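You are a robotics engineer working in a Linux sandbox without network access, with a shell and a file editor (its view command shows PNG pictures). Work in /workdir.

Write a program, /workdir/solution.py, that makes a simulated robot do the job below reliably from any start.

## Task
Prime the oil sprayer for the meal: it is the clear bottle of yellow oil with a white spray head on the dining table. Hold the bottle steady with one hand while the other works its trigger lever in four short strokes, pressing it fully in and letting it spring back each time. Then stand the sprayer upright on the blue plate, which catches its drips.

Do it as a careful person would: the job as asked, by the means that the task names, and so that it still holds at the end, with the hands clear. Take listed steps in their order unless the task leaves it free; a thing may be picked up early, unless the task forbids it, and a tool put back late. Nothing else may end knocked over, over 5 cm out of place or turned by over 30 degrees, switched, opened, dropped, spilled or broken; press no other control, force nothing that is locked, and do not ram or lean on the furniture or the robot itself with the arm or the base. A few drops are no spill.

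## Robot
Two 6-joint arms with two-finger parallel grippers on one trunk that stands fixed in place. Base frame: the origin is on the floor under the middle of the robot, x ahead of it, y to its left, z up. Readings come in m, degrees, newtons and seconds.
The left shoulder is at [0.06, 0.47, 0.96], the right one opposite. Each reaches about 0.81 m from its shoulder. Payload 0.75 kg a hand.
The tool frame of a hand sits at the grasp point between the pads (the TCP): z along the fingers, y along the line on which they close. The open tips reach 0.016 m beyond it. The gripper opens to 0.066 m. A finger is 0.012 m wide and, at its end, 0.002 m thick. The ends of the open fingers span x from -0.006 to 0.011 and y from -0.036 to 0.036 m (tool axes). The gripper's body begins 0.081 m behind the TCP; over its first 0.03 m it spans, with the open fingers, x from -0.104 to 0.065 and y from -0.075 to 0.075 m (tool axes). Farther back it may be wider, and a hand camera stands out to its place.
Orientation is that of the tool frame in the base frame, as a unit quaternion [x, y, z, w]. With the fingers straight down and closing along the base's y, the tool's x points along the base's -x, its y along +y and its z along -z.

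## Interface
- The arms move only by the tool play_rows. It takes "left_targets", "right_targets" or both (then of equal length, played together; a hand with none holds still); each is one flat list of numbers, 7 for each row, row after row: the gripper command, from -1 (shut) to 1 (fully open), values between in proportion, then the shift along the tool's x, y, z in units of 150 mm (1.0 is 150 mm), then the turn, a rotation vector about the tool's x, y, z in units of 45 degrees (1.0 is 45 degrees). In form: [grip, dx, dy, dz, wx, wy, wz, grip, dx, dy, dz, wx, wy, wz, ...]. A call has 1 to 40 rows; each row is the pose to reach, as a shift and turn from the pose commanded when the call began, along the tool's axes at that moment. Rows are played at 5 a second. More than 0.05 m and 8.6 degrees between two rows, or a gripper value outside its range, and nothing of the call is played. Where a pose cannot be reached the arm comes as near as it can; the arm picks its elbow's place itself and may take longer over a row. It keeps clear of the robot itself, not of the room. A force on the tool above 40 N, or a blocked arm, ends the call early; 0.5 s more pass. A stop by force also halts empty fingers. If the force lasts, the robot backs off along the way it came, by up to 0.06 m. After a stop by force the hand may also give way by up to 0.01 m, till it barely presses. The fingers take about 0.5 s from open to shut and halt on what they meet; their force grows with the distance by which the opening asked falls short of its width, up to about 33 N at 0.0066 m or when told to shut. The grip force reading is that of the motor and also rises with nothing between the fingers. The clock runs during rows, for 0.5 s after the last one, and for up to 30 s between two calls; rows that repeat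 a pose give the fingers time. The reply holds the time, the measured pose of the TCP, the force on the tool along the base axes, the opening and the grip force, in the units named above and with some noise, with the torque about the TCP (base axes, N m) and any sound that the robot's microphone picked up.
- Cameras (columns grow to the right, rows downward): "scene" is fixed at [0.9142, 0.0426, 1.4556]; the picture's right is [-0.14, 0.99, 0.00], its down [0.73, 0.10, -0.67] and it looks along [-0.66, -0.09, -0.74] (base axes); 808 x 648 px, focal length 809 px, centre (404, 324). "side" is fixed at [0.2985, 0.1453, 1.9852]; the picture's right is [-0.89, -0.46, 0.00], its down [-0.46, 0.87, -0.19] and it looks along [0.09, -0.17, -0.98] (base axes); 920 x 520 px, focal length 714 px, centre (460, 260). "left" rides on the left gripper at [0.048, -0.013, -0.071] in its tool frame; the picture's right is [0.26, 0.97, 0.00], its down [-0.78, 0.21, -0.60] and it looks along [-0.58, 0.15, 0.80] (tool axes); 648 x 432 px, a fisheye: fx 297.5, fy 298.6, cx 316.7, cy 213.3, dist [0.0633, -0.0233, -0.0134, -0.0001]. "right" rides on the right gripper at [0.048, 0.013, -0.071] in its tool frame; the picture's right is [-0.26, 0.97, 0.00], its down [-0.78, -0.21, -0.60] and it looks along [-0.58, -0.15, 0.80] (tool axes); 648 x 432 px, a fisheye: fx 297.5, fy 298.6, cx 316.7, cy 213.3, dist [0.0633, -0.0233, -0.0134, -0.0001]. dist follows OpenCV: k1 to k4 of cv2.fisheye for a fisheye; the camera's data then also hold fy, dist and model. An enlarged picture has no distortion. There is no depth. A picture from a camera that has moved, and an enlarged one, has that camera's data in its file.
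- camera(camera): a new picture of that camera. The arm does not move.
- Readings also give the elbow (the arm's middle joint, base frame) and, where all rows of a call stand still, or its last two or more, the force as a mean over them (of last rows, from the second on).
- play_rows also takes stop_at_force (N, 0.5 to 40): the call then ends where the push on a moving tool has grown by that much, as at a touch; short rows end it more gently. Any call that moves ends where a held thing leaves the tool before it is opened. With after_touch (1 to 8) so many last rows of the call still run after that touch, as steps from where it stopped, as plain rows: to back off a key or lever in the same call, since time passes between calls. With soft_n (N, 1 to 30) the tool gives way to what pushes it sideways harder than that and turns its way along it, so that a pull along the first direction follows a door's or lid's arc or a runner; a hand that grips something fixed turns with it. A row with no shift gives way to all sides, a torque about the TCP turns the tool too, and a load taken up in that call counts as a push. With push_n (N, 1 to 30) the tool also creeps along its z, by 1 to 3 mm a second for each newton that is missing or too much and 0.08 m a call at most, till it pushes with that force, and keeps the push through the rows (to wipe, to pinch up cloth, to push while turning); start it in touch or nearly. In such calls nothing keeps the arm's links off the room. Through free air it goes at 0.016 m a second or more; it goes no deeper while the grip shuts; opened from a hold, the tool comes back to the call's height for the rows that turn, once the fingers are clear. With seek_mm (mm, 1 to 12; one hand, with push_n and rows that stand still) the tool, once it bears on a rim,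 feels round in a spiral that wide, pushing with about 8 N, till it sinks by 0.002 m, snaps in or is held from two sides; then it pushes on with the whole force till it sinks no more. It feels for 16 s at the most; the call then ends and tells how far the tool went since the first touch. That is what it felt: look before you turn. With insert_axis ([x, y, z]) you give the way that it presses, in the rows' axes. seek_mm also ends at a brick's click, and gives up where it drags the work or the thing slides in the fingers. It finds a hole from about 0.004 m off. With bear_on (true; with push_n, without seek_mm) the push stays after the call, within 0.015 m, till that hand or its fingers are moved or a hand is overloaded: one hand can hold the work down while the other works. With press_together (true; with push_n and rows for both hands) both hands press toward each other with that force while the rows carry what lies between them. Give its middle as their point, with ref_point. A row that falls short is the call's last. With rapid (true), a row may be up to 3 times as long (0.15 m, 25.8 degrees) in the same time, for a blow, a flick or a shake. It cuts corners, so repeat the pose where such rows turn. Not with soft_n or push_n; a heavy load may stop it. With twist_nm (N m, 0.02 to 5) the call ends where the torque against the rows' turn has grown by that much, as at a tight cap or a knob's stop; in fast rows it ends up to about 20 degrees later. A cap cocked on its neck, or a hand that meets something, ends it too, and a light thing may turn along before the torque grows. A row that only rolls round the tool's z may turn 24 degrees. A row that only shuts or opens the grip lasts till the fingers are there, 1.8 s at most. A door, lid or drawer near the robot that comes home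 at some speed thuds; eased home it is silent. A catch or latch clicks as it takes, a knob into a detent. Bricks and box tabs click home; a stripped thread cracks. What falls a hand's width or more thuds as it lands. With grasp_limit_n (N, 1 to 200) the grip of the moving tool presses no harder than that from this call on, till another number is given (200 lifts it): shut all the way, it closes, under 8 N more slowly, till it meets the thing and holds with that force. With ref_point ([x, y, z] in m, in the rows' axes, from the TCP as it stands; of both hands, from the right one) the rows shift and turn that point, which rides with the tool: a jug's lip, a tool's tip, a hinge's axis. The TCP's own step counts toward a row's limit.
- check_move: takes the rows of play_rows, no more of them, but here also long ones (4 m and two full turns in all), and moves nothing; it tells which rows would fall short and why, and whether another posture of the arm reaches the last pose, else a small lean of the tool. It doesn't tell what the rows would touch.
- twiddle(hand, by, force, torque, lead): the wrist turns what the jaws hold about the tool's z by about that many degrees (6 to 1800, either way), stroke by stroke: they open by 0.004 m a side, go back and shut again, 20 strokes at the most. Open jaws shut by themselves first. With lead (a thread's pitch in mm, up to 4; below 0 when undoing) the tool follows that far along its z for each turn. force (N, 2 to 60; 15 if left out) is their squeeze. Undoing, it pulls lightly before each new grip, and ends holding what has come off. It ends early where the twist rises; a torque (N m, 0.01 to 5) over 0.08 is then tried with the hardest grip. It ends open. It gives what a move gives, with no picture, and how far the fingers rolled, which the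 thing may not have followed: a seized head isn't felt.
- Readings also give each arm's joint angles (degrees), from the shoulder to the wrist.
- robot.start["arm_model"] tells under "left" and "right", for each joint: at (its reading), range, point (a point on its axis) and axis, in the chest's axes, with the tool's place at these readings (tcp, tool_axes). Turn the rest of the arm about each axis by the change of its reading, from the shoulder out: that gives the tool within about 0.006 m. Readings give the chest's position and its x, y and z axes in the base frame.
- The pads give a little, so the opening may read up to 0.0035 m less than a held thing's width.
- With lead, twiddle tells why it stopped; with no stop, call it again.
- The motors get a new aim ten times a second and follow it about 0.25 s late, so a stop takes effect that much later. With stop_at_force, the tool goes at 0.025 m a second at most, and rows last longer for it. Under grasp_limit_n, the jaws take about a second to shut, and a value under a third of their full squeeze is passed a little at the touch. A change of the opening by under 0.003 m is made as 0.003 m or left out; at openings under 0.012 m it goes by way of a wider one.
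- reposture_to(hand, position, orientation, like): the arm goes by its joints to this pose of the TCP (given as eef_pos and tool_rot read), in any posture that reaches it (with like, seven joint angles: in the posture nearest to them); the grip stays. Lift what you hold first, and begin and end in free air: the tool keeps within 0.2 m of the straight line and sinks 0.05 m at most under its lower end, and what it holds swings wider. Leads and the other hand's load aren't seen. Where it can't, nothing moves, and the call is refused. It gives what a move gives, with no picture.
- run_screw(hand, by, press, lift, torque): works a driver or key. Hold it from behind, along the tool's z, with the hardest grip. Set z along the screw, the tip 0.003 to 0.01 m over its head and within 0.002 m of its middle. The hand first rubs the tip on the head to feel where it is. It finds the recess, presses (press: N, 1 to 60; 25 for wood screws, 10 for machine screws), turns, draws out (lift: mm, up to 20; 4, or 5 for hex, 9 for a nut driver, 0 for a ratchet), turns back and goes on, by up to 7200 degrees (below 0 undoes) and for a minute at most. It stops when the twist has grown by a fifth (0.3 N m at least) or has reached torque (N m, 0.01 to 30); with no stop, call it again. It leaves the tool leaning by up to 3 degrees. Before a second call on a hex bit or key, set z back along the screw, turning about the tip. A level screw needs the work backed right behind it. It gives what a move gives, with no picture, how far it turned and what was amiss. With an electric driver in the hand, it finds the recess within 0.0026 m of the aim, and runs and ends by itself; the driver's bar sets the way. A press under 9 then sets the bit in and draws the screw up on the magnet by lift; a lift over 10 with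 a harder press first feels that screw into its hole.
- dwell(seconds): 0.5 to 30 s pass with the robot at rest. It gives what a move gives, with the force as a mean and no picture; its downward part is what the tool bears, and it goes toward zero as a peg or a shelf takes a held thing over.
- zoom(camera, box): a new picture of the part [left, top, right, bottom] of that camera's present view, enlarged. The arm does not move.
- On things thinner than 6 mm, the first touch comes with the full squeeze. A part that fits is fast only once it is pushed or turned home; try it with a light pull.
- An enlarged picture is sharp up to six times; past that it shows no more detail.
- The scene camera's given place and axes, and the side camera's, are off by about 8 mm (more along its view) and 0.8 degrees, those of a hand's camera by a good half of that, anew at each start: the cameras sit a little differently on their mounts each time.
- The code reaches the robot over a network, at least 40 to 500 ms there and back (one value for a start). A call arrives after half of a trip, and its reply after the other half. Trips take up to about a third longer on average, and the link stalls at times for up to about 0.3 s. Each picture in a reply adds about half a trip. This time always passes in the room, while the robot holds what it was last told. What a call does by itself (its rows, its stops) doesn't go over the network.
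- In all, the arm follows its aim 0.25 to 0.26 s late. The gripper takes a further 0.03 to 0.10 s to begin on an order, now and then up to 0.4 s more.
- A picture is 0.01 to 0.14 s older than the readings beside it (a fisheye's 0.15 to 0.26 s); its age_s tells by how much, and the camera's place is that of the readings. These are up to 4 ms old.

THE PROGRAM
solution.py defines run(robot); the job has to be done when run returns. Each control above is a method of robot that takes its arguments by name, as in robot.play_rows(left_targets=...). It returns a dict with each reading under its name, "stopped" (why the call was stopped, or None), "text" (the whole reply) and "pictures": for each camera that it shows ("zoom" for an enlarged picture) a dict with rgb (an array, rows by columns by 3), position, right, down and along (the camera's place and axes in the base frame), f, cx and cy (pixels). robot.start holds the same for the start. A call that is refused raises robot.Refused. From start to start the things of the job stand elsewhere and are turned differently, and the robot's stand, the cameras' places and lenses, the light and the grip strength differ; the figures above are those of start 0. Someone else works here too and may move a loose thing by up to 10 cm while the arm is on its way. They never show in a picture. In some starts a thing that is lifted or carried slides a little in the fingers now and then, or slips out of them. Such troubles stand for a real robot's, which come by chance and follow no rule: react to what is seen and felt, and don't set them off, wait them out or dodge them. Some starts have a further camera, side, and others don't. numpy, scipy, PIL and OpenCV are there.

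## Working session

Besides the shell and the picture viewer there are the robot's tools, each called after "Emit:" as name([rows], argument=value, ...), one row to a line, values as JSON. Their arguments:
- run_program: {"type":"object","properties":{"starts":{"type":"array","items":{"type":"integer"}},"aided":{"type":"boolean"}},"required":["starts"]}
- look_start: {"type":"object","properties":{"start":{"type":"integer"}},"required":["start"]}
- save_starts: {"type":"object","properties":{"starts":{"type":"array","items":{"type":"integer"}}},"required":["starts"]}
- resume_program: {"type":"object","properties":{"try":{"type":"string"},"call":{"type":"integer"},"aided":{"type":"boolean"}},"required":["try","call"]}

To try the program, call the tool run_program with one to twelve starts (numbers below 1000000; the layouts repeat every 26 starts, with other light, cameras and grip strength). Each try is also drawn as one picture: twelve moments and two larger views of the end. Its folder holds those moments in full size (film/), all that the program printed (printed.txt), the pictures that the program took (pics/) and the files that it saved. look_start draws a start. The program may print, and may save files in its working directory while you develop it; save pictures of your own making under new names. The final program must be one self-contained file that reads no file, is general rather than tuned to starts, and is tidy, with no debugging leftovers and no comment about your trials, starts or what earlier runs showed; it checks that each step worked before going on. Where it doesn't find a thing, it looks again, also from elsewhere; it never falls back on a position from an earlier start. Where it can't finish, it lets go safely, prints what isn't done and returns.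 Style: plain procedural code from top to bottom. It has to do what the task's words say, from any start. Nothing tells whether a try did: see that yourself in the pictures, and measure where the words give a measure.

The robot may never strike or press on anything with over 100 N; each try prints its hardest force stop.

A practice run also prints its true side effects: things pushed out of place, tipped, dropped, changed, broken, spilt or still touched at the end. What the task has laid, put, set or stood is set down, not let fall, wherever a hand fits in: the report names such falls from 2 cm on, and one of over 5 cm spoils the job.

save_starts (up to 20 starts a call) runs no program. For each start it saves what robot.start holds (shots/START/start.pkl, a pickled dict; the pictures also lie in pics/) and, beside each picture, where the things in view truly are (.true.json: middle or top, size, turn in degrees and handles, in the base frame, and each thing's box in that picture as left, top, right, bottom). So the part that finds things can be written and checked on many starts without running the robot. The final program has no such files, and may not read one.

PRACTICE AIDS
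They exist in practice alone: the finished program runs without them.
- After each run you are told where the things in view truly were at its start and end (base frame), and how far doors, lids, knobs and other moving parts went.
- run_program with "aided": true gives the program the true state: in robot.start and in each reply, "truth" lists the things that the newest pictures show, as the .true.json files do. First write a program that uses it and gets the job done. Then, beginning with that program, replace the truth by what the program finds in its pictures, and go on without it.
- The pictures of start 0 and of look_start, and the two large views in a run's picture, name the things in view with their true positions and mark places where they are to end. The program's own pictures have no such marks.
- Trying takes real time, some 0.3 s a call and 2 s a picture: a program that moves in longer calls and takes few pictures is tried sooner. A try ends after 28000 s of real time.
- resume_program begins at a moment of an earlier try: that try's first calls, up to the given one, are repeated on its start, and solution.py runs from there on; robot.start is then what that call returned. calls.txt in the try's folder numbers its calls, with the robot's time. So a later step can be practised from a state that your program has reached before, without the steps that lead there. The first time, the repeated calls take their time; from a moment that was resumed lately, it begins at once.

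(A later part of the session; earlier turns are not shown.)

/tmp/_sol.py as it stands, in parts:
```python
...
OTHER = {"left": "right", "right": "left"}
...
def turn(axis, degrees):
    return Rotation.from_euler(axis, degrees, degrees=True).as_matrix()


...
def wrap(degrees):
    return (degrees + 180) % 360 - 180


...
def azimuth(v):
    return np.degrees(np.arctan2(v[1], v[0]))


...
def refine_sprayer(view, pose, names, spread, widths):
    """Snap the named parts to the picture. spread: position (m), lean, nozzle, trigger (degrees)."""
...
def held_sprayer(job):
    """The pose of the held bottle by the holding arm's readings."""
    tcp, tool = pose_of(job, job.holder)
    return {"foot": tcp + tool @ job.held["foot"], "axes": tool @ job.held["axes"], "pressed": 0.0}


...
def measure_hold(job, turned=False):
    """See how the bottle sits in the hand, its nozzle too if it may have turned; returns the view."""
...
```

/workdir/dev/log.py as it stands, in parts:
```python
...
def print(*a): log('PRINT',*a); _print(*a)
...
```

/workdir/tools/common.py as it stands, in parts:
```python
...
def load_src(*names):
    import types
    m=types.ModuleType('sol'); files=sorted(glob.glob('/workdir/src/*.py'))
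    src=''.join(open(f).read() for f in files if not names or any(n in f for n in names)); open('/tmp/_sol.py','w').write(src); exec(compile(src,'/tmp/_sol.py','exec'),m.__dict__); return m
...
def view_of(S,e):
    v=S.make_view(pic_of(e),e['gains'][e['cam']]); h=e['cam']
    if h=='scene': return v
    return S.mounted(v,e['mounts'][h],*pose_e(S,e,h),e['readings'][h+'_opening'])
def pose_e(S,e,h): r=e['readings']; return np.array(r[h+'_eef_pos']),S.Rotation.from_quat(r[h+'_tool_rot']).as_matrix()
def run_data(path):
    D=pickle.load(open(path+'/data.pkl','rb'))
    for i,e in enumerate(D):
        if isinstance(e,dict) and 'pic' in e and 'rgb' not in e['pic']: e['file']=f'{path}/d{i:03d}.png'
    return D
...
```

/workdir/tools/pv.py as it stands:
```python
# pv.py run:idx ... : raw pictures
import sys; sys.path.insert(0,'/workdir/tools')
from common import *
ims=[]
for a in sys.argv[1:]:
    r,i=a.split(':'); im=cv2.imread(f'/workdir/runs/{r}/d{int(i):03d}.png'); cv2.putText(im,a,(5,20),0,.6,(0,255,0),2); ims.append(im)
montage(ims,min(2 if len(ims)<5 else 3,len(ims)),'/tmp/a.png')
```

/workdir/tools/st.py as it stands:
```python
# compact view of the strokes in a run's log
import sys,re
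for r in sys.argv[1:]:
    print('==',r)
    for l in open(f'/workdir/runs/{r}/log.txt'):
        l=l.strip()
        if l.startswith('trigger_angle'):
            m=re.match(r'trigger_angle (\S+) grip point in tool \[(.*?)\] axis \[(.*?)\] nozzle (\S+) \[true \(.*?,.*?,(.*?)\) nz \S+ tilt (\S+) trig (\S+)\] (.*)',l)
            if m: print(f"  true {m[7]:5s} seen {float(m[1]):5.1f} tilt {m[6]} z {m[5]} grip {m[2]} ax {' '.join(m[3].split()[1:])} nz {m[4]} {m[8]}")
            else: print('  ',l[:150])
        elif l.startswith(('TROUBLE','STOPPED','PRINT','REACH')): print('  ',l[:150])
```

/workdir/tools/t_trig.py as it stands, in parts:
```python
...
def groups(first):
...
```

```bash
cd /workdir; python3 tools/st.py 036_start9 036_start0 036_start16 036_start18 036_start21| cut -c1-170; grep -n -B3 "PRINT Start" runs/036_start20/log.txt runs/036_start8/log.txt runs/036_start16/log.txt | grep -v "left_\|right_" | cut -c10-220
```

```text
== 036_start9
  true -0.0  seen  22.8 tilt 4 z 0.787 grip -1.7  0.8  0.1 ax 1.3 -14.8 nz -93.8 [46] push 8.0 F [5.0, 4.0] o0.0574
   PRINT Starting again: the trigger has not sprung back
  true -0.0  seen   0.2 tilt 1 z 0.796 grip  0.1  0.1 -1.  ax 0.1 -15.3 nz -86.0 [65] push 8.0 F [4.0, 6.0] o0.0574
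  true 9.7   seen   9.6 tilt 1 z 0.797 grip  0.   0.1 -1.  ax 0.1 -15.4 nz -84.8 [66] push 8.0 F [8.0, 9.0] o0.0574
  true 11.4  seen  11.3 tilt 1 z 0.797 grip  0.   0.1 -1.1 ax 0.2 -15.6 nz -85.0 [67] push 10.5 F [15.0, 11.0] o0.0574
  true 14.3  seen  14.0 tilt 2 z 0.798 grip -0.2  0.2 -1.4 ax 0.9 -15.6 nz -85.6 [68] push 13.2 F [10.0, 26.0] o0.0574
  true 16.6  seen  16.3 tilt 3 z 0.799 grip -0.5  0.4 -1.8 ax 1.8 -15.5 nz -86.1 [69] push 15.6 F [11.0, 30.0] o0.0574
  true 20.0  seen  19.8 tilt 3 z 0.799 grip -0.7  0.4 -1.9 ax 2.2 -15.5 nz -86.2 [70] push 17.6 F [13.0, 23.0] o0.0574
  true 20.0  seen  19.7 tilt 3 z 0.799 grip -0.7  0.5 -2.  ax 2.4 -15.4 nz -86.4 [71] push 19.6 F [24.0, 15.0] o0.0574
  true -0.0  seen   1.9 tilt 2 z 0.797 grip -0.8  0.5 -2.1 ax 2.7 -15.7 nz -89.7 [72] push 17.6 F [3.0, 2.0] o0.0574
  true 20.0  seen  19.8 tilt 3 z 0.798 grip -0.8  0.5 -2.1 ax 2.7 -15.8 nz -86.4 [73] push 17.6 F [18.0, 11.0] o0.0575
  true -0.0  seen   0.8 tilt 3 z 0.795 grip -0.7  0.5 -2.3 ax 2.7 -17.3 nz -88.5 [74] push 17.6 F [9.0, 3.0] o0.0574
  true 20.0  seen  20.0 tilt 4 z 0.797 grip -0.7  0.5 -2.3 ax 2.7 -17.4 nz -87.0 [75] push 17.6 F [23.0, 27.0] o0.0575
  true -0.0  seen   0.9 tilt 4 z 0.794 grip -0.6  0.5 -2.4 ax 2.8 -18.3 nz -88.8 [76] push 17.6 F [9.0, 6.0] o0.0575
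  true 20.0  seen  19.9 tilt 5 z 0.797 grip -0.6  0.5 -2.5 ax 2.8 -18.3 nz -87.3 [77] push 17.6 F [15.0, 36.0] o0.0575
  true -0.0  seen  21.8 tilt 6 z 0.795 grip -0.5  1.2 -1.4 ax 3.8 -18.5 nz -92.5 [78] push 17.6 F [3.0, 8.0] o0.0575
   PRINT Starting again: the trigger has not sprung back
   PRINT The sprayer is primed and stands on the blue plate.
== 036_start0
  true -0.0  seen  -1.7 tilt 1 z 0.784 grip -2.   0.1 -1.4 ax -0.1 -15.7 nz 83.1 [17] push 8.0 F [4.0, 4.0] o0.0571
  true 9.1   seen   7.5 tilt 1 z 0.786 grip -1.9  0.  -1.3 ax -0.1 -15.7 nz 83.5 [18] push 8.0 F [26.0, 12.0] o0.0571
  true 10.5  seen   9.7 tilt 1 z 0.787 grip -2.  -0.  -1.4 ax -0.2 -16. nz 84.0 [19] push 11.0 F [8.0, 18.0] o0.0571
  true 13.7  seen  13.1 tilt 1 z 0.788 grip -2.  -0.1 -1.5 ax -0.4 -15.9 nz 84.3 [20] push 14.4 F [10.0, 18.0] o0.0571
  true 17.4  seen  17.4 tilt 1 z 0.787 grip -2.1 -0.2 -1.7 ax -0.8 -16. nz 83.7 [21] push 17.4 F [11.0, 25.0] o0.0571
  true 18.7  seen  18.8 tilt 2 z 0.787 grip -2.5 -0.3 -1.9 ax -1.5 -15.9 nz 84.6 [22] push 19.4 F [20.0, 16.0] o0.0571
  true 20.0  seen  19.9 tilt 3 z 0.787 grip -2.9 -0.5 -2.2 ax -2.5 -15.9 nz 84.1 [23] push 21.4 F [36.0, 19.0] o0.0575
  true -0.0  seen  -2.0 tilt 2 z 0.785 grip -3.  -0.5 -2.2 ax -2.7 -15.9 nz 84.8 [24] push 21.4 F [18.0, 7.0] o0.0573
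  true 20.0  seen  20.3 tilt 3 z 0.788 grip -3.  -0.6 -2.4 ax -3. -15.9 nz 85.4 [25] push 21.4 F [14.0, 28.0] o0.0575
  true -0.0  seen   1.6 tilt 2 z 0.786 grip -2.9 -0.5 -2.5 ax -3.1 -16.1 nz 87.3 [26] push 21.4 F [3.0, 7.0] o0.0575
  true 20.0  seen  20.2 tilt 4 z 0.787 grip -3.1 -0.7 -2.7 ax -3.4 -16.2 nz 85.8 [27] push 21.4 F [12.0, 21.0] o0.0576
  true -0.0  seen   1.7 tilt 3 z 0.786 grip -3.2 -0.6 -2.7 ax -3.7 -16.5 nz 87.9 [28] push 21.4 F [5.0, 5.0] o0.0575
   STOPPED play_rows stopped in row 4 (left hand): the force on the tool passed its limit at 40 N (the readings are from after the stop); the commanded p
  true 2.6   seen   3.4 tilt 4 z 0.788 grip -3.2 -0.6 -2.9 ax -3.6 -17.2 nz 88.2 [29] push 21.4 F [7.0, 6.0] o0.0575
  true -0.0  seen   1.5 tilt 3 z 0.784 grip -3.3 -0.6 -2.8 ax -3.6 -17.6 nz 88.3 [30] push 21.4 F [1.0, 6.0] o0.0575
  true 20.0  seen  20.6 tilt 3 z 0.784 grip -3.2 -0.6 -2.9 ax -3.6 -17.6 nz 87.2 [31] push 21.4 F [27.0, 23.0] o0.0576
  true -0.0  seen   1.0 tilt 3 z 0.782 grip -3.2 -0.6 -2.9 ax -3.7 -18.1 nz 88.1 [32] push 21.4 F [6.0, 3.0] o0.0575
   PRINT The sprayer is primed and stands on the blue plate.
== 036_start16
   PRINT Starting again: the bottle sits badly between the fingers
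   REACH left hand out of reach, approached as far as the arm can: row 2 (row 2: joint 2 at its end (1 is at the shoulder); short by 0.005 m and 1.0 degr
  true -0.0  seen  -3.1 tilt 1 z 0.786 grip  2.9  0.7 -2.9 ax 0.2 -15.9 nz 98.2 [80] push 8.0 F [17.0, 6.0] o0.0569
  true 20.0  seen  21.2 tilt 16 z 0.783 grip  5.1 -0.1 -6.4 ax -2.9 -28.6 nz 102.0 [81] push 8.0 F [23.0, 13.0] o0.0562
  true -0.0  seen  -0.1 tilt 15 z 0.781 grip  4.8 -0.2 -6.5 ax -3.1 -28.9 nz 102.2 [82] push 8.0 F [14.0, 9.0] o0.0562
   PRINT Starting again: the bottle has slid in the fingers
   STOPPED play_rows stopped in row 6 (right hand): the held thing left the tool; the commanded pose is now the measured one | t: 418.5
   PRINT Starting again: a move of the right hand was stopped: stopped in row 6 (right hand): the held thing left the tool; the commanded pose is now the
  true -0.0  seen  -2.0 tilt 1 z 0.795 grip  0.9  0.7 -1.8 ax 0.1 -14.8 nz 95.5 [121] push 8.0 F [14.0, 6.0] o0.0572
  true 20.0  seen  20.0 tilt 8 z 0.794 grip -0.3  0.1 -1.4 ax -2.6 -22. nz 93.0 [122] push 8.0 F [7.0, 19.0] o0.0572
  true -0.0  seen  -0.4 tilt 6 z 0.793 grip -0.5  0.3 -1.3 ax -2.9 -22.3 nz 93.2 [123] push 8.0 F [2.0, 8.0] o0.0572
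  true 20.0  seen  20.2 tilt 9 z 0.795 grip -1.1  0.  -1.2 ax -3.7 -22.8 nz 93.8 [124] push 8.0 F [3.0, 18.0] o0.058
  true -0.0  seen   1.7 tilt 9 z 0.794 grip -0.1  0.4 -2.6 ax -4.2 -22.9 nz 97.6 [125] push 8.0 F [15.0, 4.0] o0.0576
  true 20.0  seen  20.7 tilt 12 z 0.795 grip -0.3 -0.6 -3.8 ax -3.5 -23.8 nz 97.4 [126] push 8.0 F [12.0, 18.0] o0.058
  true -0.0  seen   1.2 tilt 12 z 0.793 grip -0.4 -0.5 -4.  ax -3.8 -24.6 nz 99.4 [127] push 8.0 F [7.0, 5.0] o0.058
   PRINT The sprayer is primed and stands on the blue plate.
== 036_start18
   STOPPED play_rows stopped in row 7 (right hand): the held thing left the tool; the commanded pose is now the measured one | t: 35.8
   PRINT Starting again: a move of the right hand was stopped: stopped in row 7 (right hand): the held thing left the tool; the commanded pose is now the
  true -0.0  seen   1.7 tilt 1 z 0.791 grip  0.3  0.1 -2.5 ax -0.1 -15.3 nz 92.2 [45] push 8.0 F [6.0, 2.0] o0.0569
  true 20.0  seen  20.1 tilt 3 z 0.790 grip  0.5 -0.  -2.8 ax -0.2 -16.3 nz 92.3 [46] push 8.0 F [9.0, 6.0] o0.0571
  true -0.0  seen   1.0 tilt 4 z 0.791 grip  0.6 -0.  -3.1 ax -0.3 -17.4 nz 91.8 [47] push 8.0 F [13.0, 9.0] o0.0569
  true 20.0  seen  19.3 tilt 5 z 0.792 grip  0.7 -0.  -3.2 ax -0.2 -17.8 nz 91.2 [48] push 8.0 F [13.0, 6.0] o0.0569
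  true 20.0  seen  19.7 tilt 5 z 0.792 grip  0.7 -0.1 -3.2 ax -0.2 -18. nz 91.0 [49] push 10.0 F [16.0, 14.0] o0.0569
  true -0.0  seen   0.6 tilt 6 z 0.792 grip  0.9 -0.  -3.5 ax -0.3 -19. nz 91.4 [50] push 8.0 F [4.0, 10.0] o0.0569
  true 19.0  seen  18.4 tilt 7 z 0.790 grip  1.  -0.1 -3.7 ax -0.3 -20.1 nz 90.9 [51] push 8.0 F [8.0, 14.0] o0.0569
  true 20.0  seen  19.7 tilt 7 z 0.790 grip  1.  -0.1 -3.8 ax -0.3 -20.2 nz 91.2 [52] push 10.0 F [7.0, 6.0] o0.0569
  true -0.0  seen   0.5 tilt 8 z 0.789 grip  1.1 -0.1 -4.  ax -0.4 -21. nz 91.3 [53] push 10.0 F [9.0, 0.0] o0.0569
  true 20.0  seen  19.5 tilt 9 z 0.789 grip  0.9 -0.3 -4.3 ax -1.1 -21.6 nz 91.5 [54] push 10.0 F [21.0, 11.0] o0.0571
  true -0.0  seen   0.6 tilt 10 z 0.789 grip  0.9 -0.3 -4.5 ax -1.3 -22.2 nz 91.9 [55] push 10.0 F [4.0, 6.0] o0.0569
   PRINT The sprayer is primed and stands on the blue plate.
== 036_start21
  true -0.0  seen  -0.3 tilt 1 z 0.791 grip  0.4  0.1 -0.3 ax 0.5 -15.9 nz 89.7 [38] push 8.0 F [5.0, 3.0] o0.057
  true 19.4  seen  19.9 tilt 1 z 0.793 grip  0.4  0.1 -0.3 ax 0.5 -15.8 nz 89.3 [39] push 8.0 F [19.0, 10.0] o0.057
  true 20.0  seen  20.3 tilt 1 z 0.793 grip  0.4  0.1 -0.2 ax 0.4 -15.9 nz 89.0 [40] push 10.0 F [17.0, 11.0] o0.057
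  true -0.0  seen   2.0 tilt 3 z 0.790 grip  0.7  0.1 -0.7 ax 0.4 -17.7 nz 91.1 [41] push 8.0 F [3.0, 5.0] o0.057
  true 19.7  seen  20.1 tilt 3 z 0.793 grip  0.7  0.1 -0.7 ax 0.4 -17.7 nz 89.1 [42] push 8.0 F [4.0, 11.0] o0.057
  true -0.0  seen   2.1 tilt 3 z 0.790 grip  1.   0.1 -1.  ax 0.4 -18.5 nz 91.3 [43] push 8.0 F [6.0, 4.0] o0.057
  true 20.0  seen  20.4 tilt 4 z 0.792 grip  1.  0. -1. ax 0.4 -18.4 nz 89.4 [44] push 8.0 F [10.0, 10.0] o0.057
  true -0.0  seen   2.1 tilt 5 z 0.789 grip  1.   0.1 -1.2 ax 0.3 -19.9 nz 91.4 [45] push 8.0 F [6.0, 3.0] o0.057
  true 19.3  seen  19.8 tilt 5 z 0.793 grip  1.1  0.  -1.2 ax 0.3 -19.2 nz 89.5 [46] push 8.0 F [9.0, 10.0] o0.057
  true -0.0  seen   2.1 tilt 5 z 0.790 grip  1.2  0.1 -1.3 ax 0.2 -19.6 nz 91.6 [47] push 8.0 F [1.0, 3.0] o0.057
   PRINT The sprayer is primed and stands on the blue plate.
start20/log.txt-32-  drive l [ 0.37  -0.139  0.894] F[-3  6 -1] o0.0567 err [-1.2 -0.5 -0.9] [-0.2  0.1  0.2] t42.3 [true (0.362,-0.140,0.750) nz -90 tilt 1 trig -0.0]
start20/log.txt-33-  fit [9] foot [ 0.3714 -0.136   0.7469] lean [-0.4 -1. ] nz -83.5 q [0.7, 0.46, 1.2]
start20/log.txt-34-  hold grip point in tool [33.6  0.2  9.3] axis [-55.2   0.1 -15.4] nozzle -29.5 z0.751 [true (0.363,-0.139,0.750) nz -89 tilt 1 trig -0.0]
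start20/log.txt:35:PRINT Starting again: the bottle has slid in the fingers

start20/log.txt-163-  fit [45] foot [0.6246 0.1452 0.7458] lean [-0.6 -2.5] nz -95.1 q [0.25, 0.55, 0.94]
start20/log.txt-164-  fit [45] foot [0.6152 0.1419 0.7468] lean [ 2.  -1.5] nz -95.1 q [0.7, 0.56, 0.96]
start20/log.txt-165-  hold grip point in tool [32.6 -0.2  4.3] axis [-55.4   0.1 -14.8] nozzle -95.2 z0.750 [true (0.618,0.134,0.750) nz -92 tilt 1 trig -0.0]
start20/log.txt:166:PRINT Starting again: the bottle has slid in the fingers

start20/log.txt-211-  fit [57] foot [0.6144 0.1404 0.7442] lean [ 1.7 -1.4] nz -95.2 q [0.05, 0.74, 0.57]
start20/log.txt-212-  fit [57] foot [0.6149 0.1403 0.7464] lean [ 1.6 -1.4] nz -95.3 q [0.79, 0.51, 0.85]
start20/log.txt-213-  hold grip point in tool [39.  -0.1  3. ] axis [-55.4  -0.3 -14.7] nozzle -95.8 z0.750 [true (0.617,0.133,0.750) nz -92 tilt 0 trig -0.0]
start20/log.txt:214:PRINT Starting again: the bottle has slid in the fingers

start20/log.txt-257-  fit [68] foot [0.6234 0.1446 0.7452] lean [-1.  -3.2] nz -94.6 q [0.24, 0.67, 0.79]
start20/log.txt-258-  fit [68] foot [0.6073 0.1395 0.7461] lean [ 3.5 -1.8] nz -94.6 q [0.61, 0.71, 0.9]
start20/log.txt-259-  hold grip point in tool [33.2  0.1  1.3] axis [-55.8  -0.4 -13. ] nozzle -94.7 z0.750 [true (0.615,0.131,0.750) nz -91 tilt 1 trig -0.0]
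start20/log.txt:260:PRINT Starting again: the bottle has slid in the fingers

start20/log.txt-435-  drive l [ 0.526 -0.048  0.869] F[-17  13   1] o0.0573 err [-35.4 -14.5 -25.1] [  0.9   2.1 -15.7] t495.6 [true (0.521,-0.050,0.755) nz -177 tilt 5 trig -0.0]
start20/log.txt:436:PRINT Starting again: a move of the left hand was stopped: stopped in row 6 (left hand): the force on the tool passed its limit at 40 N (the readings are from after the stop); the commanded p

start8/log.txt-31-  drive r [ 0.617 -0.149  0.9  ] F[-2 -4 -5] o0.0563 err [ 0.6 -1.9 -1.2] [ 0.4  0.1 -0.4] t38.2 [true (0.607,-0.137,0.750) nz 133 tilt 1 trig -0.0]
start8/log.txt-32-  fit [9] foot [ 0.6273 -0.1439  0.7542] lean [-3.9 -1.7] nz 131.1 q [0.62, 0.52, 1.21]
start8/log.txt-33-  hold grip point in tool [32.6 -1.  11.3] axis [-54.4   1.9 -17.8] nozzle 91.0 z0.751 [true (0.607,-0.137,0.750) nz 132 tilt 1 trig -0.0]
start8/log.txt:34:PRINT Starting again: the bottle has slid in the fingers

start8/log.txt-78-  drive r [ 0.62  -0.155  0.9  ] F[-2 -2  0] o0.0561 err [ 0.5 -0.6 -4.6] [-0.1  0.1  0.1] t94.5 [true (0.610,-0.144,0.750) nz 131 tilt 1 trig -0.0]
start8/log.txt-79-  fit [22] foot [ 0.6251 -0.1496  0.7546] lean [-1.9 -2.1] nz 129.7 q [0.63, 0.58, 1.23]
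start8/log.txt-80-  hold grip point in tool [32.4 -0.   9.5] axis [-54.9  -0.1 -16.3] nozzle 89.8 z0.751 [true (0.610,-0.144,0.750) nz 131 tilt 1 trig -0.0]
start8/log.txt:81:PRINT Starting again: the bottle has slid in the fingers

start16/log.txt-167-  set_grip r [ 0.562 -0.245  0.86 ] F[ 8  0 -1] o0.0572 [true (0.581,-0.258,0.750) nz 160 tilt 0 trig -0.0]
start16/log.txt-168-  fit [49] foot [ 0.5801 -0.2151  0.752 ] lean [-6.9 -5.8] nz 163.9 q [0.42, 0.4, 1.1]
start16/log.txt-169-  hold grip point in tool [-7.9  0.4 17.7] axis [-52.7   0.5 -22.4] nozzle 97.7 z0.754 [true (0.581,-0.258,0.750) nz 160 tilt 0 trig -0.0]
start16/log.txt:170:PRINT Starting again: the bottle sits badly between the fingers

start16/log.txt-293-    trigger_angle 21.152740582032393 grip point in tool [ 5.1 -0.1 -6.4] axis [-49.5  -2.9 -28.6] nozzle 102.0 [true (0.495,-0.038,0.783) nz 174 tilt 16 trig 20.0] [81] push 8.0 F [23.0, 13.0
start16/log.txt-294-  fit [82] foot [0.4748 0.0055 0.7874] lean [ -3.7 -12.2] nz 179.7 q [0.27, 0.58, 0.99]
start16/log.txt-295-  trigger_angle -0.10200279714847801 grip point in tool [ 4.8 -0.2 -6.5] axis [-49.4  -3.1 -28.9] nozzle 102.2 [true (0.488,-0.034,0.781) nz 175 tilt 15 trig -0.0] [82] push 8.0 F [14.0, 9.0]
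start16/log.txt:296:PRINT Starting again: the bottle has slid in the fingers

start16/log.txt-369-  drive r [ 0.481 -0.012  0.91 ] F[0 1 0] o0.0428 err [-0.2  0.4  6.5] [ 1.  -0.7  0.2] t418.5 [true (0.501,-0.027,0.755) nz 156 tilt 0 trig -0.0]
start16/log.txt:370:PRINT Starting again: a move of the right hand was stopped: stopped in row 6 (right hand): the held thing left the tool; the commanded pose is now the measured one
```

```bash
cd /workdir; sed -n '395,470p' runs/036_start20/log.txt | grep -v "^left_\|^right_" | cut -c1-215; grep plan_grasp runs/036_start20/log.txt runs/036_start16/log.txt | cut -c10-200; python3 tools/pv.py 036_start9:46 036_start9:78 036_start16:80 036_start16:81
```

```text
    trigger_angle 19.86718152137349 grip point in tool [-2.   0.3 -1.7] axis [-55.5   2.2 -14. ] nozzle -89.9 [true (0.517,-0.057,0.782) nz 179 tilt 6 trig 20.0] [112] push 18.0 F [27.0, 9.0] o0.0573 
  trigger_angle 0.8449401515559857 grip point in tool [-1.9  0.2 -1.8] axis [-55.5   2.2 -14. ] nozzle -91.6 [true (0.517,-0.056,0.781) nz 178 tilt 5 trig -0.0] [113] push 16.0 F [14.0, 2.0] o0.0573 
  drive r [ 0.434 -0.047  0.954] F[-4 -2 -1] o0.0 err [-1.8  0.2 -0.6] [0.3 0.1 0.5] t456.4 [true (0.518,-0.056,0.782) nz 179 tilt 5 trig -0.0]
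  travel r [ 0.434 -0.047  0.954] F[-3 -2  0] o0.0 err [0.1 0.1 0.2] q[29.8, 34.9, 0.0, 93.1, -83.3, -65.9, 44.6] t457.4
  >stroke #239 right -1.0
    fit [114] foot [ 0.5126 -0.0525  0.7874] lean [ 3.7 -2.1] nz 179.2 q [0.57, 0.42, 1.09]
    trigger_angle 20.072122243516198 grip point in tool [-2.1  0.3 -1.8] axis [-55.5   2.3 -13.9] nozzle -90.2 [true (0.515,-0.059,0.783) nz 179 tilt 5 trig 20.0] [114] push 16.0 F [20.0, 19.0] o0.0573 
  trigger_angle -0.14304441934489232 grip point in tool [-2.   0.2 -1.8] axis [-55.5   2.2 -14. ] nozzle -90.5 [true (0.516,-0.057,0.781) nz 179 tilt 5 trig -0.0] [115] push 16.0 F [14.0, 5.0] o0.0573 
  travel r [ 0.436 -0.048  0.955] F[-6 -2  0] o0.0 err [-1.   0.2  0.2] q[29.7, 34.9, 0.0, 92.7, -83.6, -65.6, 44.6] t464.5
  >stroke #244 right -1.0
    trigger_angle 20.121677077158015 grip point in tool [-2.   0.3 -1.8] axis [-55.6   2.4 -13.5] nozzle -90.3 [true (0.516,-0.059,0.783) nz 179 tilt 6 trig 20.0] [116] push 16.0 F [18.0, 13.0] o0.0573 
  fit [117] foot [ 0.5162 -0.0479  0.7862] lean [ 3. -3.] nz -179.8 q [0.61, 0.39, 1.1]
  trigger_angle 0.21066459733725965 grip point in tool [-2.1  0.3 -1.7] axis [-55.6   2.4 -13.4] nozzle -90.5 [true (0.516,-0.056,0.781) nz 179 tilt 5 trig -0.0] [117] push 16.0 F [7.0, 2.0] o0.0573 
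  drive r [ 0.434 -0.049  0.952] F[-4 -2 -2] o0.0 err [-2.1  0.2 -2.9] [-0.3  0.1  0.4] t472.3 [true (0.517,-0.056,0.782) nz 179 tilt 5 trig -0.0]
  drive r [ 0.437 -0.048  0.956] F[ 5  3 -2] o0.0 err [0.5 1.  1.2] [ 0.3 -0.1  0.1] t474.4 [true (0.517,-0.056,0.782) nz 179 tilt 5 trig -0.0]
  travel r [ 0.436 -0.048  0.956] F[-5 -2 -2] o0.0 err [-0.6 -0.1 -0.9] q[29.6, 34.8, 0.0, 92.8, -83.7, -65.7, 45.1] t475.4
  >stroke #251 right -1.0
    trigger_angle 19.799593787172814 grip point in tool [-2.   0.3 -1.8] axis [-55.7   2.5 -13.2] nozzle -89.2 [true (0.516,-0.058,0.783) nz 179 tilt 6 trig 20.0] [118] push 16.0 F [18.0, 21.0] o0.0573 
  trigger_angle 1.011756089912095 grip point in tool [-2.   0.3 -1.8] axis [-55.7   2.4 -13.2] nozzle -91.3 [true (0.514,-0.057,0.778) nz 178 tilt 6 trig -0.0] [119] push 16.0 F [15.0, 5.0] o0.0573 
  >withdraw #255 right
    drive r [ 0.424 -0.047  0.956] F[ 0  0 -2] o0.0 err [-0.3  0.2 -1.6] [-0.1  0.2  0.4] t483.6 [true (0.514,-0.057,0.778) nz 178 tilt 6 trig -0.0]
    drive r [ 0.435 -0.137  0.957] F[ 4  1 -3] o0.0 err [ 1.4  0.2 -0.3] [ 0.  -0.1 -0.1] t487.2 [true (0.514,-0.056,0.778) nz 179 tilt 6 trig -0.0]
    travel r [ 0.444 -0.133  1.154] F[ 2  1 -7] o0.0 err [0.4 0.4 1.6] q[19.2, 13.2, 0.0, 91.2, -88.5, -73.4, 39.6] t488.6
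    set_grip r [ 0.444 -0.133  1.156] F[ 9  3 -4] o0.0657 [true (0.514,-0.056,0.778) nz 179 tilt 6 trig -0.0]
>carry #259 [ 0.538 -0.022  0.75 ] -70
  burden 2.254 eased [ 6.5 -4.7  0. ] shoulder 59.9 -> 60.1
  drive l [ 0.52  -0.054  0.891] F[-10   8  -3] o0.0573 err [-1.1  1.6 -3. ] [0.5 0.6 0.3] t492.6 [true (0.514,-0.055,0.778) nz 178 tilt 3 trig -0.0]
  burden 2.25 eased [0. 0. 0.] shoulder 59.8 -> 60.1
  fit [120] foot [ 0.5183 -0.0492  0.7814] lean [ 0.9 -1.6] nz 179.1 q [0.71, 0.4, 1.08]
  hold grip point in tool [-2.1  0.3 -2.1] axis [-55.6   2.4 -13.6] nozzle -91.2 z0.785 [true (0.514,-0.055,0.779) nz 178 tilt 3 trig -0.0]
  burden 2.25 eased [0. 0. 0.] shoulder 59.8 -> 53.7
  STOPPED play_rows stopped in row 6 (left hand): the force on the tool passed its limit at 40 N (the readings are from after the stop); the commanded pose is now the measured one | t: 495.6
  drive l [ 0.526 -0.048  0.869] F[-17  13   1] o0.0573 err [-35.4 -14.5 -25.1] [  0.9   2.1 -15.7] t495.6 [true (0.521,-0.050,0.755) nz -177 tilt 5 trig -0.0]
PRINT Starting again: a move of the left hand was stopped: stopped in row 6 (left hand): the force on the tool passed its limit at 40 N (the readings are from after the stop); the commanded pose is now the measured 
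>carry #262 [ 0.538 -0.022  0.75 ] -70
  burden 2.242 eased [13.  -9.4  0. ] shoulder 59.7 -> 59.8
  drive l [ 0.537 -0.055  0.891] F[11 -7 -4] o0.0573 err [ 1.1 -0.1 -2.8] [ 0.3 -0.2 -0.3] t498.1 [true (0.531,-0.057,0.779) nz -177 tilt 3 trig -0.0]
  burden 2.279 eased [ 3.2 -2.3  0. ] shoulder 60.5 -> 60.9
  fit [121] foot [ 0.5369 -0.0498  0.7815] lean [ 0.2 -1.8] nz -176.6 q [0.58, 0.4, 1.14]
  hold grip point in tool [-2.   0.3 -2.1] axis [-55.6   2.3 -13.6] nozzle -91.2 z0.785 [true (0.531,-0.057,0.779) nz -177 tilt 3 trig -0.0]
  burden 2.279 eased [0. 0. 0.] shoulder 60.5 -> 53.7
  drive l [ 0.557 -0.033  0.867] F[ 11  -8 -14] o0.0573 err [ -4.5   1.  -26.7] [ 0.9  2.1 -0.3] t502.7 [true (0.552,-0.036,0.755) nz -162 tilt 5 trig -0.0]
  burden 2.236 eased [ 9.6 -7.2  0. ] shoulder 55.8 -> 56.3
  drive l [ 0.572 -0.04   0.898] F[ -1   1 -11] o0.0573 err [0.8 0.7 4.4] [ 0.1 -0.1  0.2] t505.1 [true (0.566,-0.043,0.787) nz -161 tilt 2 trig -0.0]
  burden 2.281 eased [0. 0. 0.] shoulder 55.7 -> 56.3
  fit [122] foot [ 0.5683 -0.0319  0.7876] lean [ 1.5 -3.2] nz -160.5 q [0.72, 0.56, 1.14]
  hold grip point in tool [-0.7 -0.3 -2.4] axis [-56.    2.6 -11.9] nozzle -91.2 z0.791 [true (0.566,-0.043,0.788) nz -161 tilt 2 trig -0.0]
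>survey #267
  travel r [ 0.299 -0.283  1.19 ] F[ 0  0 -7] o0.0657 err [-2.2 -1.9  8.3] q[40.2, -18.9, 0.0, 86.4, -3.3, 93.0, 10.3] t510.4
  search_sprayer [123] foot [ 0.5459 -0.0358  0.7867] lean [ 2.1 -2.4] nz 0.0 q [0.61, 0.66, 1.46]
  search_sprayer [124] foot [ 0.5561 -0.0419  0.7852] lean [-0.8 -2. ] nz 0.0 q [0.46, 0.76, 1.31]
  search_plate [ 0.538 -0.018  0.75 ] 0.99 true [0.552, -0.028, 0.761]
<survey foot [ 0.549 -0.033  0.75 ] nz -164 plate [ 0.538 -0.018  0.75 ] obst 106 [true (0.567,-0.043,0.792) nz -161 tilt 2 trig -0.0]
search_plate [ 0.538 -0.018  0.75 ] 0.99 true [0.552, -0.028, 0.761]
>carry #271 [ 0.538 -0.018  0.75 ] -70
  burden 2.283 eased [0. 0. 0.] shoulder 55.6 -> 55.9
  drive l [ 0.574 -0.036  0.899] F[ 3 -2 -9] o0.0573 err [2.  1.4 3.9] [-0.1 -0.3  0.4] t515.6 [true (0.567,-0.039,0.790) nz -160 tilt 1 trig -0.0]
  burden 2.273 eased [0. 0. 0.] shoulder 55.5 -> 55.9
  fit [126] foot [ 0.5719 -0.0314  0.7881] lean [ 0.4 -1.6] nz -159.6 q [0.62, 0.58, 1.16]
  hold grip point in tool [-0.6 -0.3 -2.4] axis [-56.    2.6 -11.8] nozzle -91.2 z0.792 [true (0.567,-0.039,0.790) nz -161 tilt 0 trig -0.0]
  burden 2.273 eased [12.9 -9.5  0. ] shoulder 55.5 -> 55.9
  drive l [ 0.575 -0.033  0.901] F[11 -7 -8] o0.0573 err [ 0.8 -0.1  5.7] [-0.3 -0.1  0.2] t518.6 [true (0.569,-0.035,0.791) nz -161 tilt 1 trig -0.0]
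  burden 2.27 eased [0. 0. 0.] shoulder 55.4 -> 55.9
  drive l [ 0.574 -0.032  0.899] F[ 3 -2 -7] o0.0573 err [-0.5  0.2  3.7] [-0.2 -0.5 -0.1] t520.8 [true (0.567,-0.035,0.789) nz -162 tilt 1 trig -0.0]
  burden 2.267 eased [0. 0. 0.] shoulder 55.4 -> 55.9
  fit [127] foot [ 0.572  -0.0277  0.7879] lean [ 0.2 -1.5] nz -160.7 q [0.71, 0.61, 1.16]
  hold grip point in tool [-0.6 -0.4 -2.5] axis [-56.    2.6 -11.8] nozzle -91.2 z0.792 [true (0.568,-0.035,0.790) nz -161 tilt 1 trig -0.0]
>survey #276
start20/log.txt:plan_grasp namespace(hand='left', grasp=(-55), foot=array([0.613, 0.132, 0.75 ]), direction=(-65), final=False, cost=(4.710657161207898))
start20/log.txt:plan_grasp namespace(hand='left', grasp=(-70), foot=array([0.613, 0.132, 0.75 ]), direction=(-70), final=False, cost=(4.886128756444872))
start20/log.txt:plan_grasp namespace(hand='left', grasp=(0), foot=array([ 0.52403425, -0.00568365,  0.75      ]), direction=(-90.0), final=True, cost=(2.244196891640979))
start20/log.txt:plan_grasp namespace(hand='left', grasp=(0), foot=array([ 0.52206429, -0.00565441,  0.75      ]), direction=(-90.0), final=True, cost=(2.6240801919133667))
start20/log.txt:plan_grasp namespace(hand='left', grasp=(0), foot=array([ 0.52406343, -0.00765525,  0.75      ]), direction=(-90.0), final=True, cost=(3.7423915406223367))
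start20/log.txt:plan_grasp namespace(hand='left', grasp=(0), foot=array([ 0.52400501, -0.00371223,  0.75      ]), direction=(-90.0), final=True, cost=(3.981378587211159))
start16/log.txt:plan_grasp namespace(hand='right', grasp=(120), foot=array([ 0.583, -0.274,  0.75 ]), direction=(55), final=False, cost=(5.396405936141758))
start16/log.txt:plan_grasp namespace(hand='right', grasp=(-35), foot=array([ 0.56858811, -0.28586368,  0.75      ]), direction=(-10), final=False, cost=(4.161224238522742))
start16/log.txt:plan_grasp namespace(hand='right', grasp=(75), foot=array([ 0.506, -0.074,  0.75 ]), direction=(80.0), final=True, cost=(1.6612886624228325))
start16/log.txt:plan_grasp namespace(hand='right', grasp=(80), foot=array([ 0.506, -0.074,  0.75 ]), direction=(80.0), final=True, cost=(2.82297884272677))
start16/log.txt:plan_grasp namespace(hand='right', grasp=(70), foot=array([ 0.506, -0.074,  0.75 ]), direction=(80.0), final=True, cost=(1.4655545765253357))
start16/log.txt:plan_grasp namespace(hand='right', grasp=(65), foot=array([ 0.506, -0.074,  0.75 ]), direction=(80.0), final=True, cost=(2.1655545765253357))
```

View /tmp/a.png

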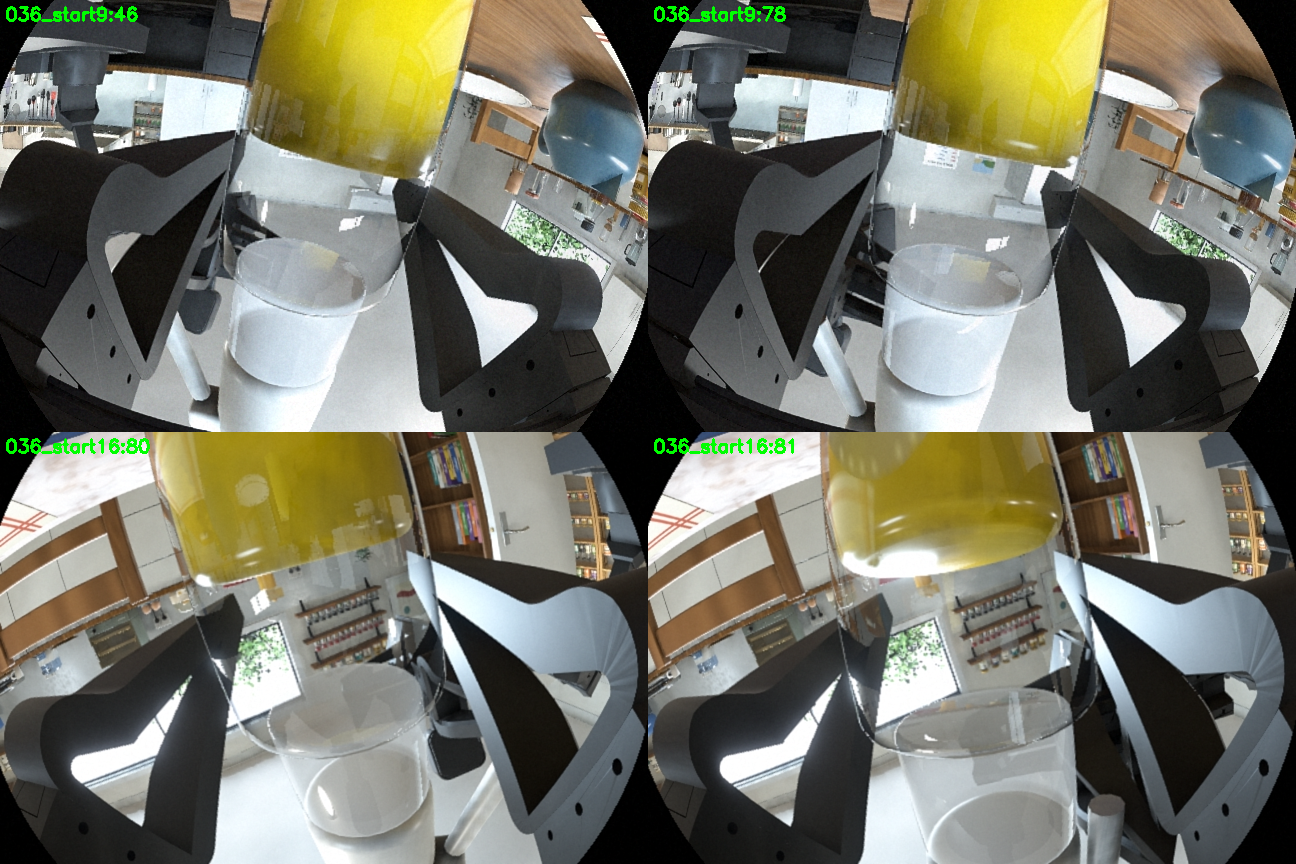

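```bash
cd /workdir; cat > tools/t_drag.py <<'E'
# motion of the presser's contact point in the holder's level frame (along, across, up) and the pitch of the bottle
import sys; sys.path.insert(0,'/workdir/tools')
from common import *
S=load_src(); np.set_printoptions(suppress=True,linewidth=250,precision=1)
for r in sys.argv[1:]:
    D=run_data(r); print(r); rest=None; k=0
    for i,e in enumerate(D):
        if not e['tag'].endswith(('stroke','prime')): continue
        h=e['holder']; o=S.OTHER[h]; (a,A),(b,B)=pose_e(S,e,h),pose_e(S,e,o); R=S.turn('z',S.azimuth(A[:,2]))
        if e['tag'].endswith('prime') and 'stroke' not in D[i-1]['tag']: a0,R0=a,R
        nxt=D[i+1]['held'] if i+1<len(D) else e['held']
        if e['tag'].endswith('stroke') and D[i+1]['tag'].endswith('stroke'): continue
        print('  ',i,e['tag'][-6:],'presser rel',(b-.009*B[:,2]-a)@R*1e3,'dir',round(S.wrap(S.azimuth(B[:,2])-S.azimuth(A[:,2])-180),1),'holder moved',(a-a0)@R0*1e3,'pitch',np.degrees(nxt['axes'][2,2]).round(1),'skew',round(np.degrees(np.arctan2(nxt['axes'][1,0],nxt['axes'][2,0]))))
E
python3 tools/t_drag.py runs/036_start16 runs/036_start18 runs/036_start21; cat tools/t_trig.py
```

```text
runs/036_start16
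   80 prime presser rel [38.2  4.5 68.5] dir -3.9 holder moved [0. 0. 0.] pitch -15.9 skew 98
   81 stroke presser rel [-21.6 -22.6  67.7] dir 7.0 holder moved [-2.1 -7.5  2. ] pitch -28.6 skew 102
   82 prime presser rel [-19.7  -0.7  69.6] dir -3.4 holder moved [-0.8  0.1 -0.9] pitch -28.9 skew 102
   121 prime presser rel [40.3  6.6 67.3] dir -3.9 holder moved [0. 0. 0.] pitch -14.8 skew 95
   122 stroke presser rel [-12.1 -17.5  62. ] dir 7.3 holder moved [-3.1 -8.9  2.6] pitch -22.0 skew 93
   123 prime presser rel [-12.5   6.4  63.1] dir -3.8 holder moved [-1.3 -1.   0.3] pitch -22.3 skew 93
   124 stroke presser rel [-14.8 -18.6  67.6] dir 7.6 holder moved [ -5.3 -12.7   3.5] pitch -22.8 skew 94
   125 prime presser rel [-17.8   3.3  68.3] dir -4.0 holder moved [-1.4 -1.8  1.8] pitch -22.9 skew 98
   126 stroke presser rel [-19.7 -19.7  64.5] dir 7.4 holder moved [ -6.5 -13.8   3.8] pitch -23.8 skew 97
   127 prime presser rel [-23.    1.2  69.2] dir -3.9 holder moved [-2.5 -3.1  1.6] pitch -24.6 skew 99
runs/036_start18
   45 prime presser rel [44.8 79.4 72.6] dir -5.7 holder moved [0. 0. 0.] pitch -15.3 skew 92
   46 stroke presser rel [-11.   43.   67.4] dir 4.7 holder moved [-0.1  0.1  0.9] pitch -16.3 skew 92
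   47 prime presser rel [-11.5  72.7  68.5] dir -5.7 holder moved [-0.7  1.5  1.9] pitch -17.4 skew 92
   49 stroke presser rel [-14.4  43.4  67.5] dir 5.3 holder moved [-1.3  1.8  2.9] pitch -18.0 skew 91
   50 prime presser rel [-15.1  75.3  68.4] dir -6.1 holder moved [-0.7  4.   3.3] pitch -19.0 skew 91
   52 stroke presser rel [-16.1  43.1  71.1] dir 5.0 holder moved [-2.   2.3  2.7] pitch -20.2 skew 91
   53 prime presser rel [-18.6  77.1  74.1] dir -6.1 holder moved [-0.9  2.6  1.8] pitch -21.0 skew 91
   54 stroke presser rel [-18.6  40.9  71.8] dir 5.4 holder moved [-1.5  2.3  2. ] pitch -21.6 skew 92
   55 prime presser rel [-18.8  73.3  72.9] dir -5.5 holder moved [-2.   3.4  2.2] pitch -22.2 skew 92
runs/036_start21
   38 prime presser rel [55.4 75.  54.5] dir -6.1 holder moved [0. 0. 0.] pitch -15.9 skew 90
   40 stroke presser rel [ 1.5 37.3 57.7] dir 5.5 holder moved [1.7 0.2 1.5] pitch -15.9 skew 89
   41 prime presser rel [ 2.2 71.  59.5] dir -5.9 holder moved [1.  2.  0.1] pitch -17.7 skew 91
   42 stroke presser rel [-4.  38.8 57.7] dir 4.7 holder moved [2.1 1.1 2. ] pitch -17.7 skew 89
   43 prime presser rel [-3.1 75.2 59.1] dir -6.2 holder moved [0.3 1.3 0.3] pitch -18.5 skew 91
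   44 stroke presser rel [-2.6 38.4 58.1] dir 4.7 holder moved [1.5 0.5 2.3] pitch -18.4 skew 89
   45 prime presser rel [-1.8 72.8 59.6] dir -5.9 holder moved [0.1 0.8 0. ] pitch -19.9 skew 91
   46 stroke presser rel [-7.2 39.3 55.3] dir 4.7 holder moved [2.  0.4 3.2] pitch -19.2 skew 89
   47 prime presser rel [-6.3 73.4 57.1] dir -5.8 holder moved [0.5 0.6 1.3] pitch -19.6 skew 92
# benchmark of the trigger reading on logged holder pictures
import sys; sys.path.insert(0,'/workdir/tools')
from common import *
from multiprocessing import Pool
from types import SimpleNamespace
S=load_src(); np.set_printoptions(suppress=True,linewidth=220,precision=1)
def groups(first):
    G=[]
    for r in sorted(glob.glob('/workdir/runs/0*/data.pkl')):
        n=r.split('/')[-2]
        if int(n[:3])<first: continue
        D=run_data(r[:-9]); g=[]
        for i,e in enumerate(D+[{'tag':'','cam':1,'holder':2}]):
            if not isinstance(e,dict): break
            if e['tag'] in('prime','prime/stroke') and e['cam']==e['holder'] and 'oil sprayer trigger' in e['truth']: g.append((i,e))
            elif g: G.append((n,g)); g=[]
    return G
def run_group(a):
    n,g=a; job=SimpleNamespace(held=g[0][1]['held'],holder=g[0][1]['holder'],mounts=g[0][1]['mounts'],gains=g[0][1]['gains']); out=[]
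    for i,e in g:
        job.readings=e['readings']; v=view_of(S,e); S.look=lambda job,c:v
        try: a=S.trigger_angle(job)
        except S.Trouble: a=np.nan
        out.append((i,e['truth']['oil sprayer trigger']['now'],a,dict(job.held)))
    return n,out
if __name__=='__main__':
    with Pool(2) as p: R=p.map(run_group,groups(int(sys.argv[1]) if len(sys.argv)>1 else 20))
    pickle.dump(R,open('/tmp/trig.pkl','wb'))
    for n,o in R: print(f'{n}:{o[0][0]}',' '.join(f'{t:.0f}({a-t:+.1f})' for i,t,a,h in o).replace('-0(','0('))
    A=np.array([(t,a) for n,o in R for i,t,a,h in o])
    for name,m in(('rest',A[:,0]<1),('mid',(A[:,0]>1)&(A[:,0]<16)),('full',A[:,0]>=16)):
        d=A[m,1]-A[m,0]; print(name,m.sum(),'mean %.2f sd %.2f'%(np.nanmean(d),np.nanstd(d)),np.round(np.nanpercentile(d,[0,5,50,95,100]),2))
```

```bash
cd /workdir; export OMP_NUM_THREADS=1 OPENBLAS_NUM_THREADS=1; cat > tools/t_trig2.py <<'E'
# per-point edge data for the trigger search, cached for scoring experiments
import sys; sys.path.insert(0,'/workdir/tools')
from t_trig import *
def one(a):
    n,g=a; out=[]
    job=SimpleNamespace(holder=g[0][1]['holder'],mounts=g[0][1]['mounts'],gains=g[0][1]['gains'])
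    for i,e in g:
        job.readings=e['readings']; job.held=e['held']; v=view_of(S,e); S.look=lambda job,c:v
        try: S.measure_hold(job)
        except S.Trouble: continue
        sp=S.refine_sprayer(v,S.held_sprayer(job),["oil","neck"],(0.003,2,1,0.01),[6,4,3,2])
        out.append((n,i,e,sp))
    return out
if __name__=='__main__':
    with Pool(2) as p: R=sum(p.map(one,groups(31)),[])
    pickle.dump(R,open('/workdir/exp/trigset.pkl','wb')); print(len(R))
E
time python3 tools/t_trig2.py
```

```text
548
real	3m22.620s
user	5m44.238s
sys	0m12.033s
```

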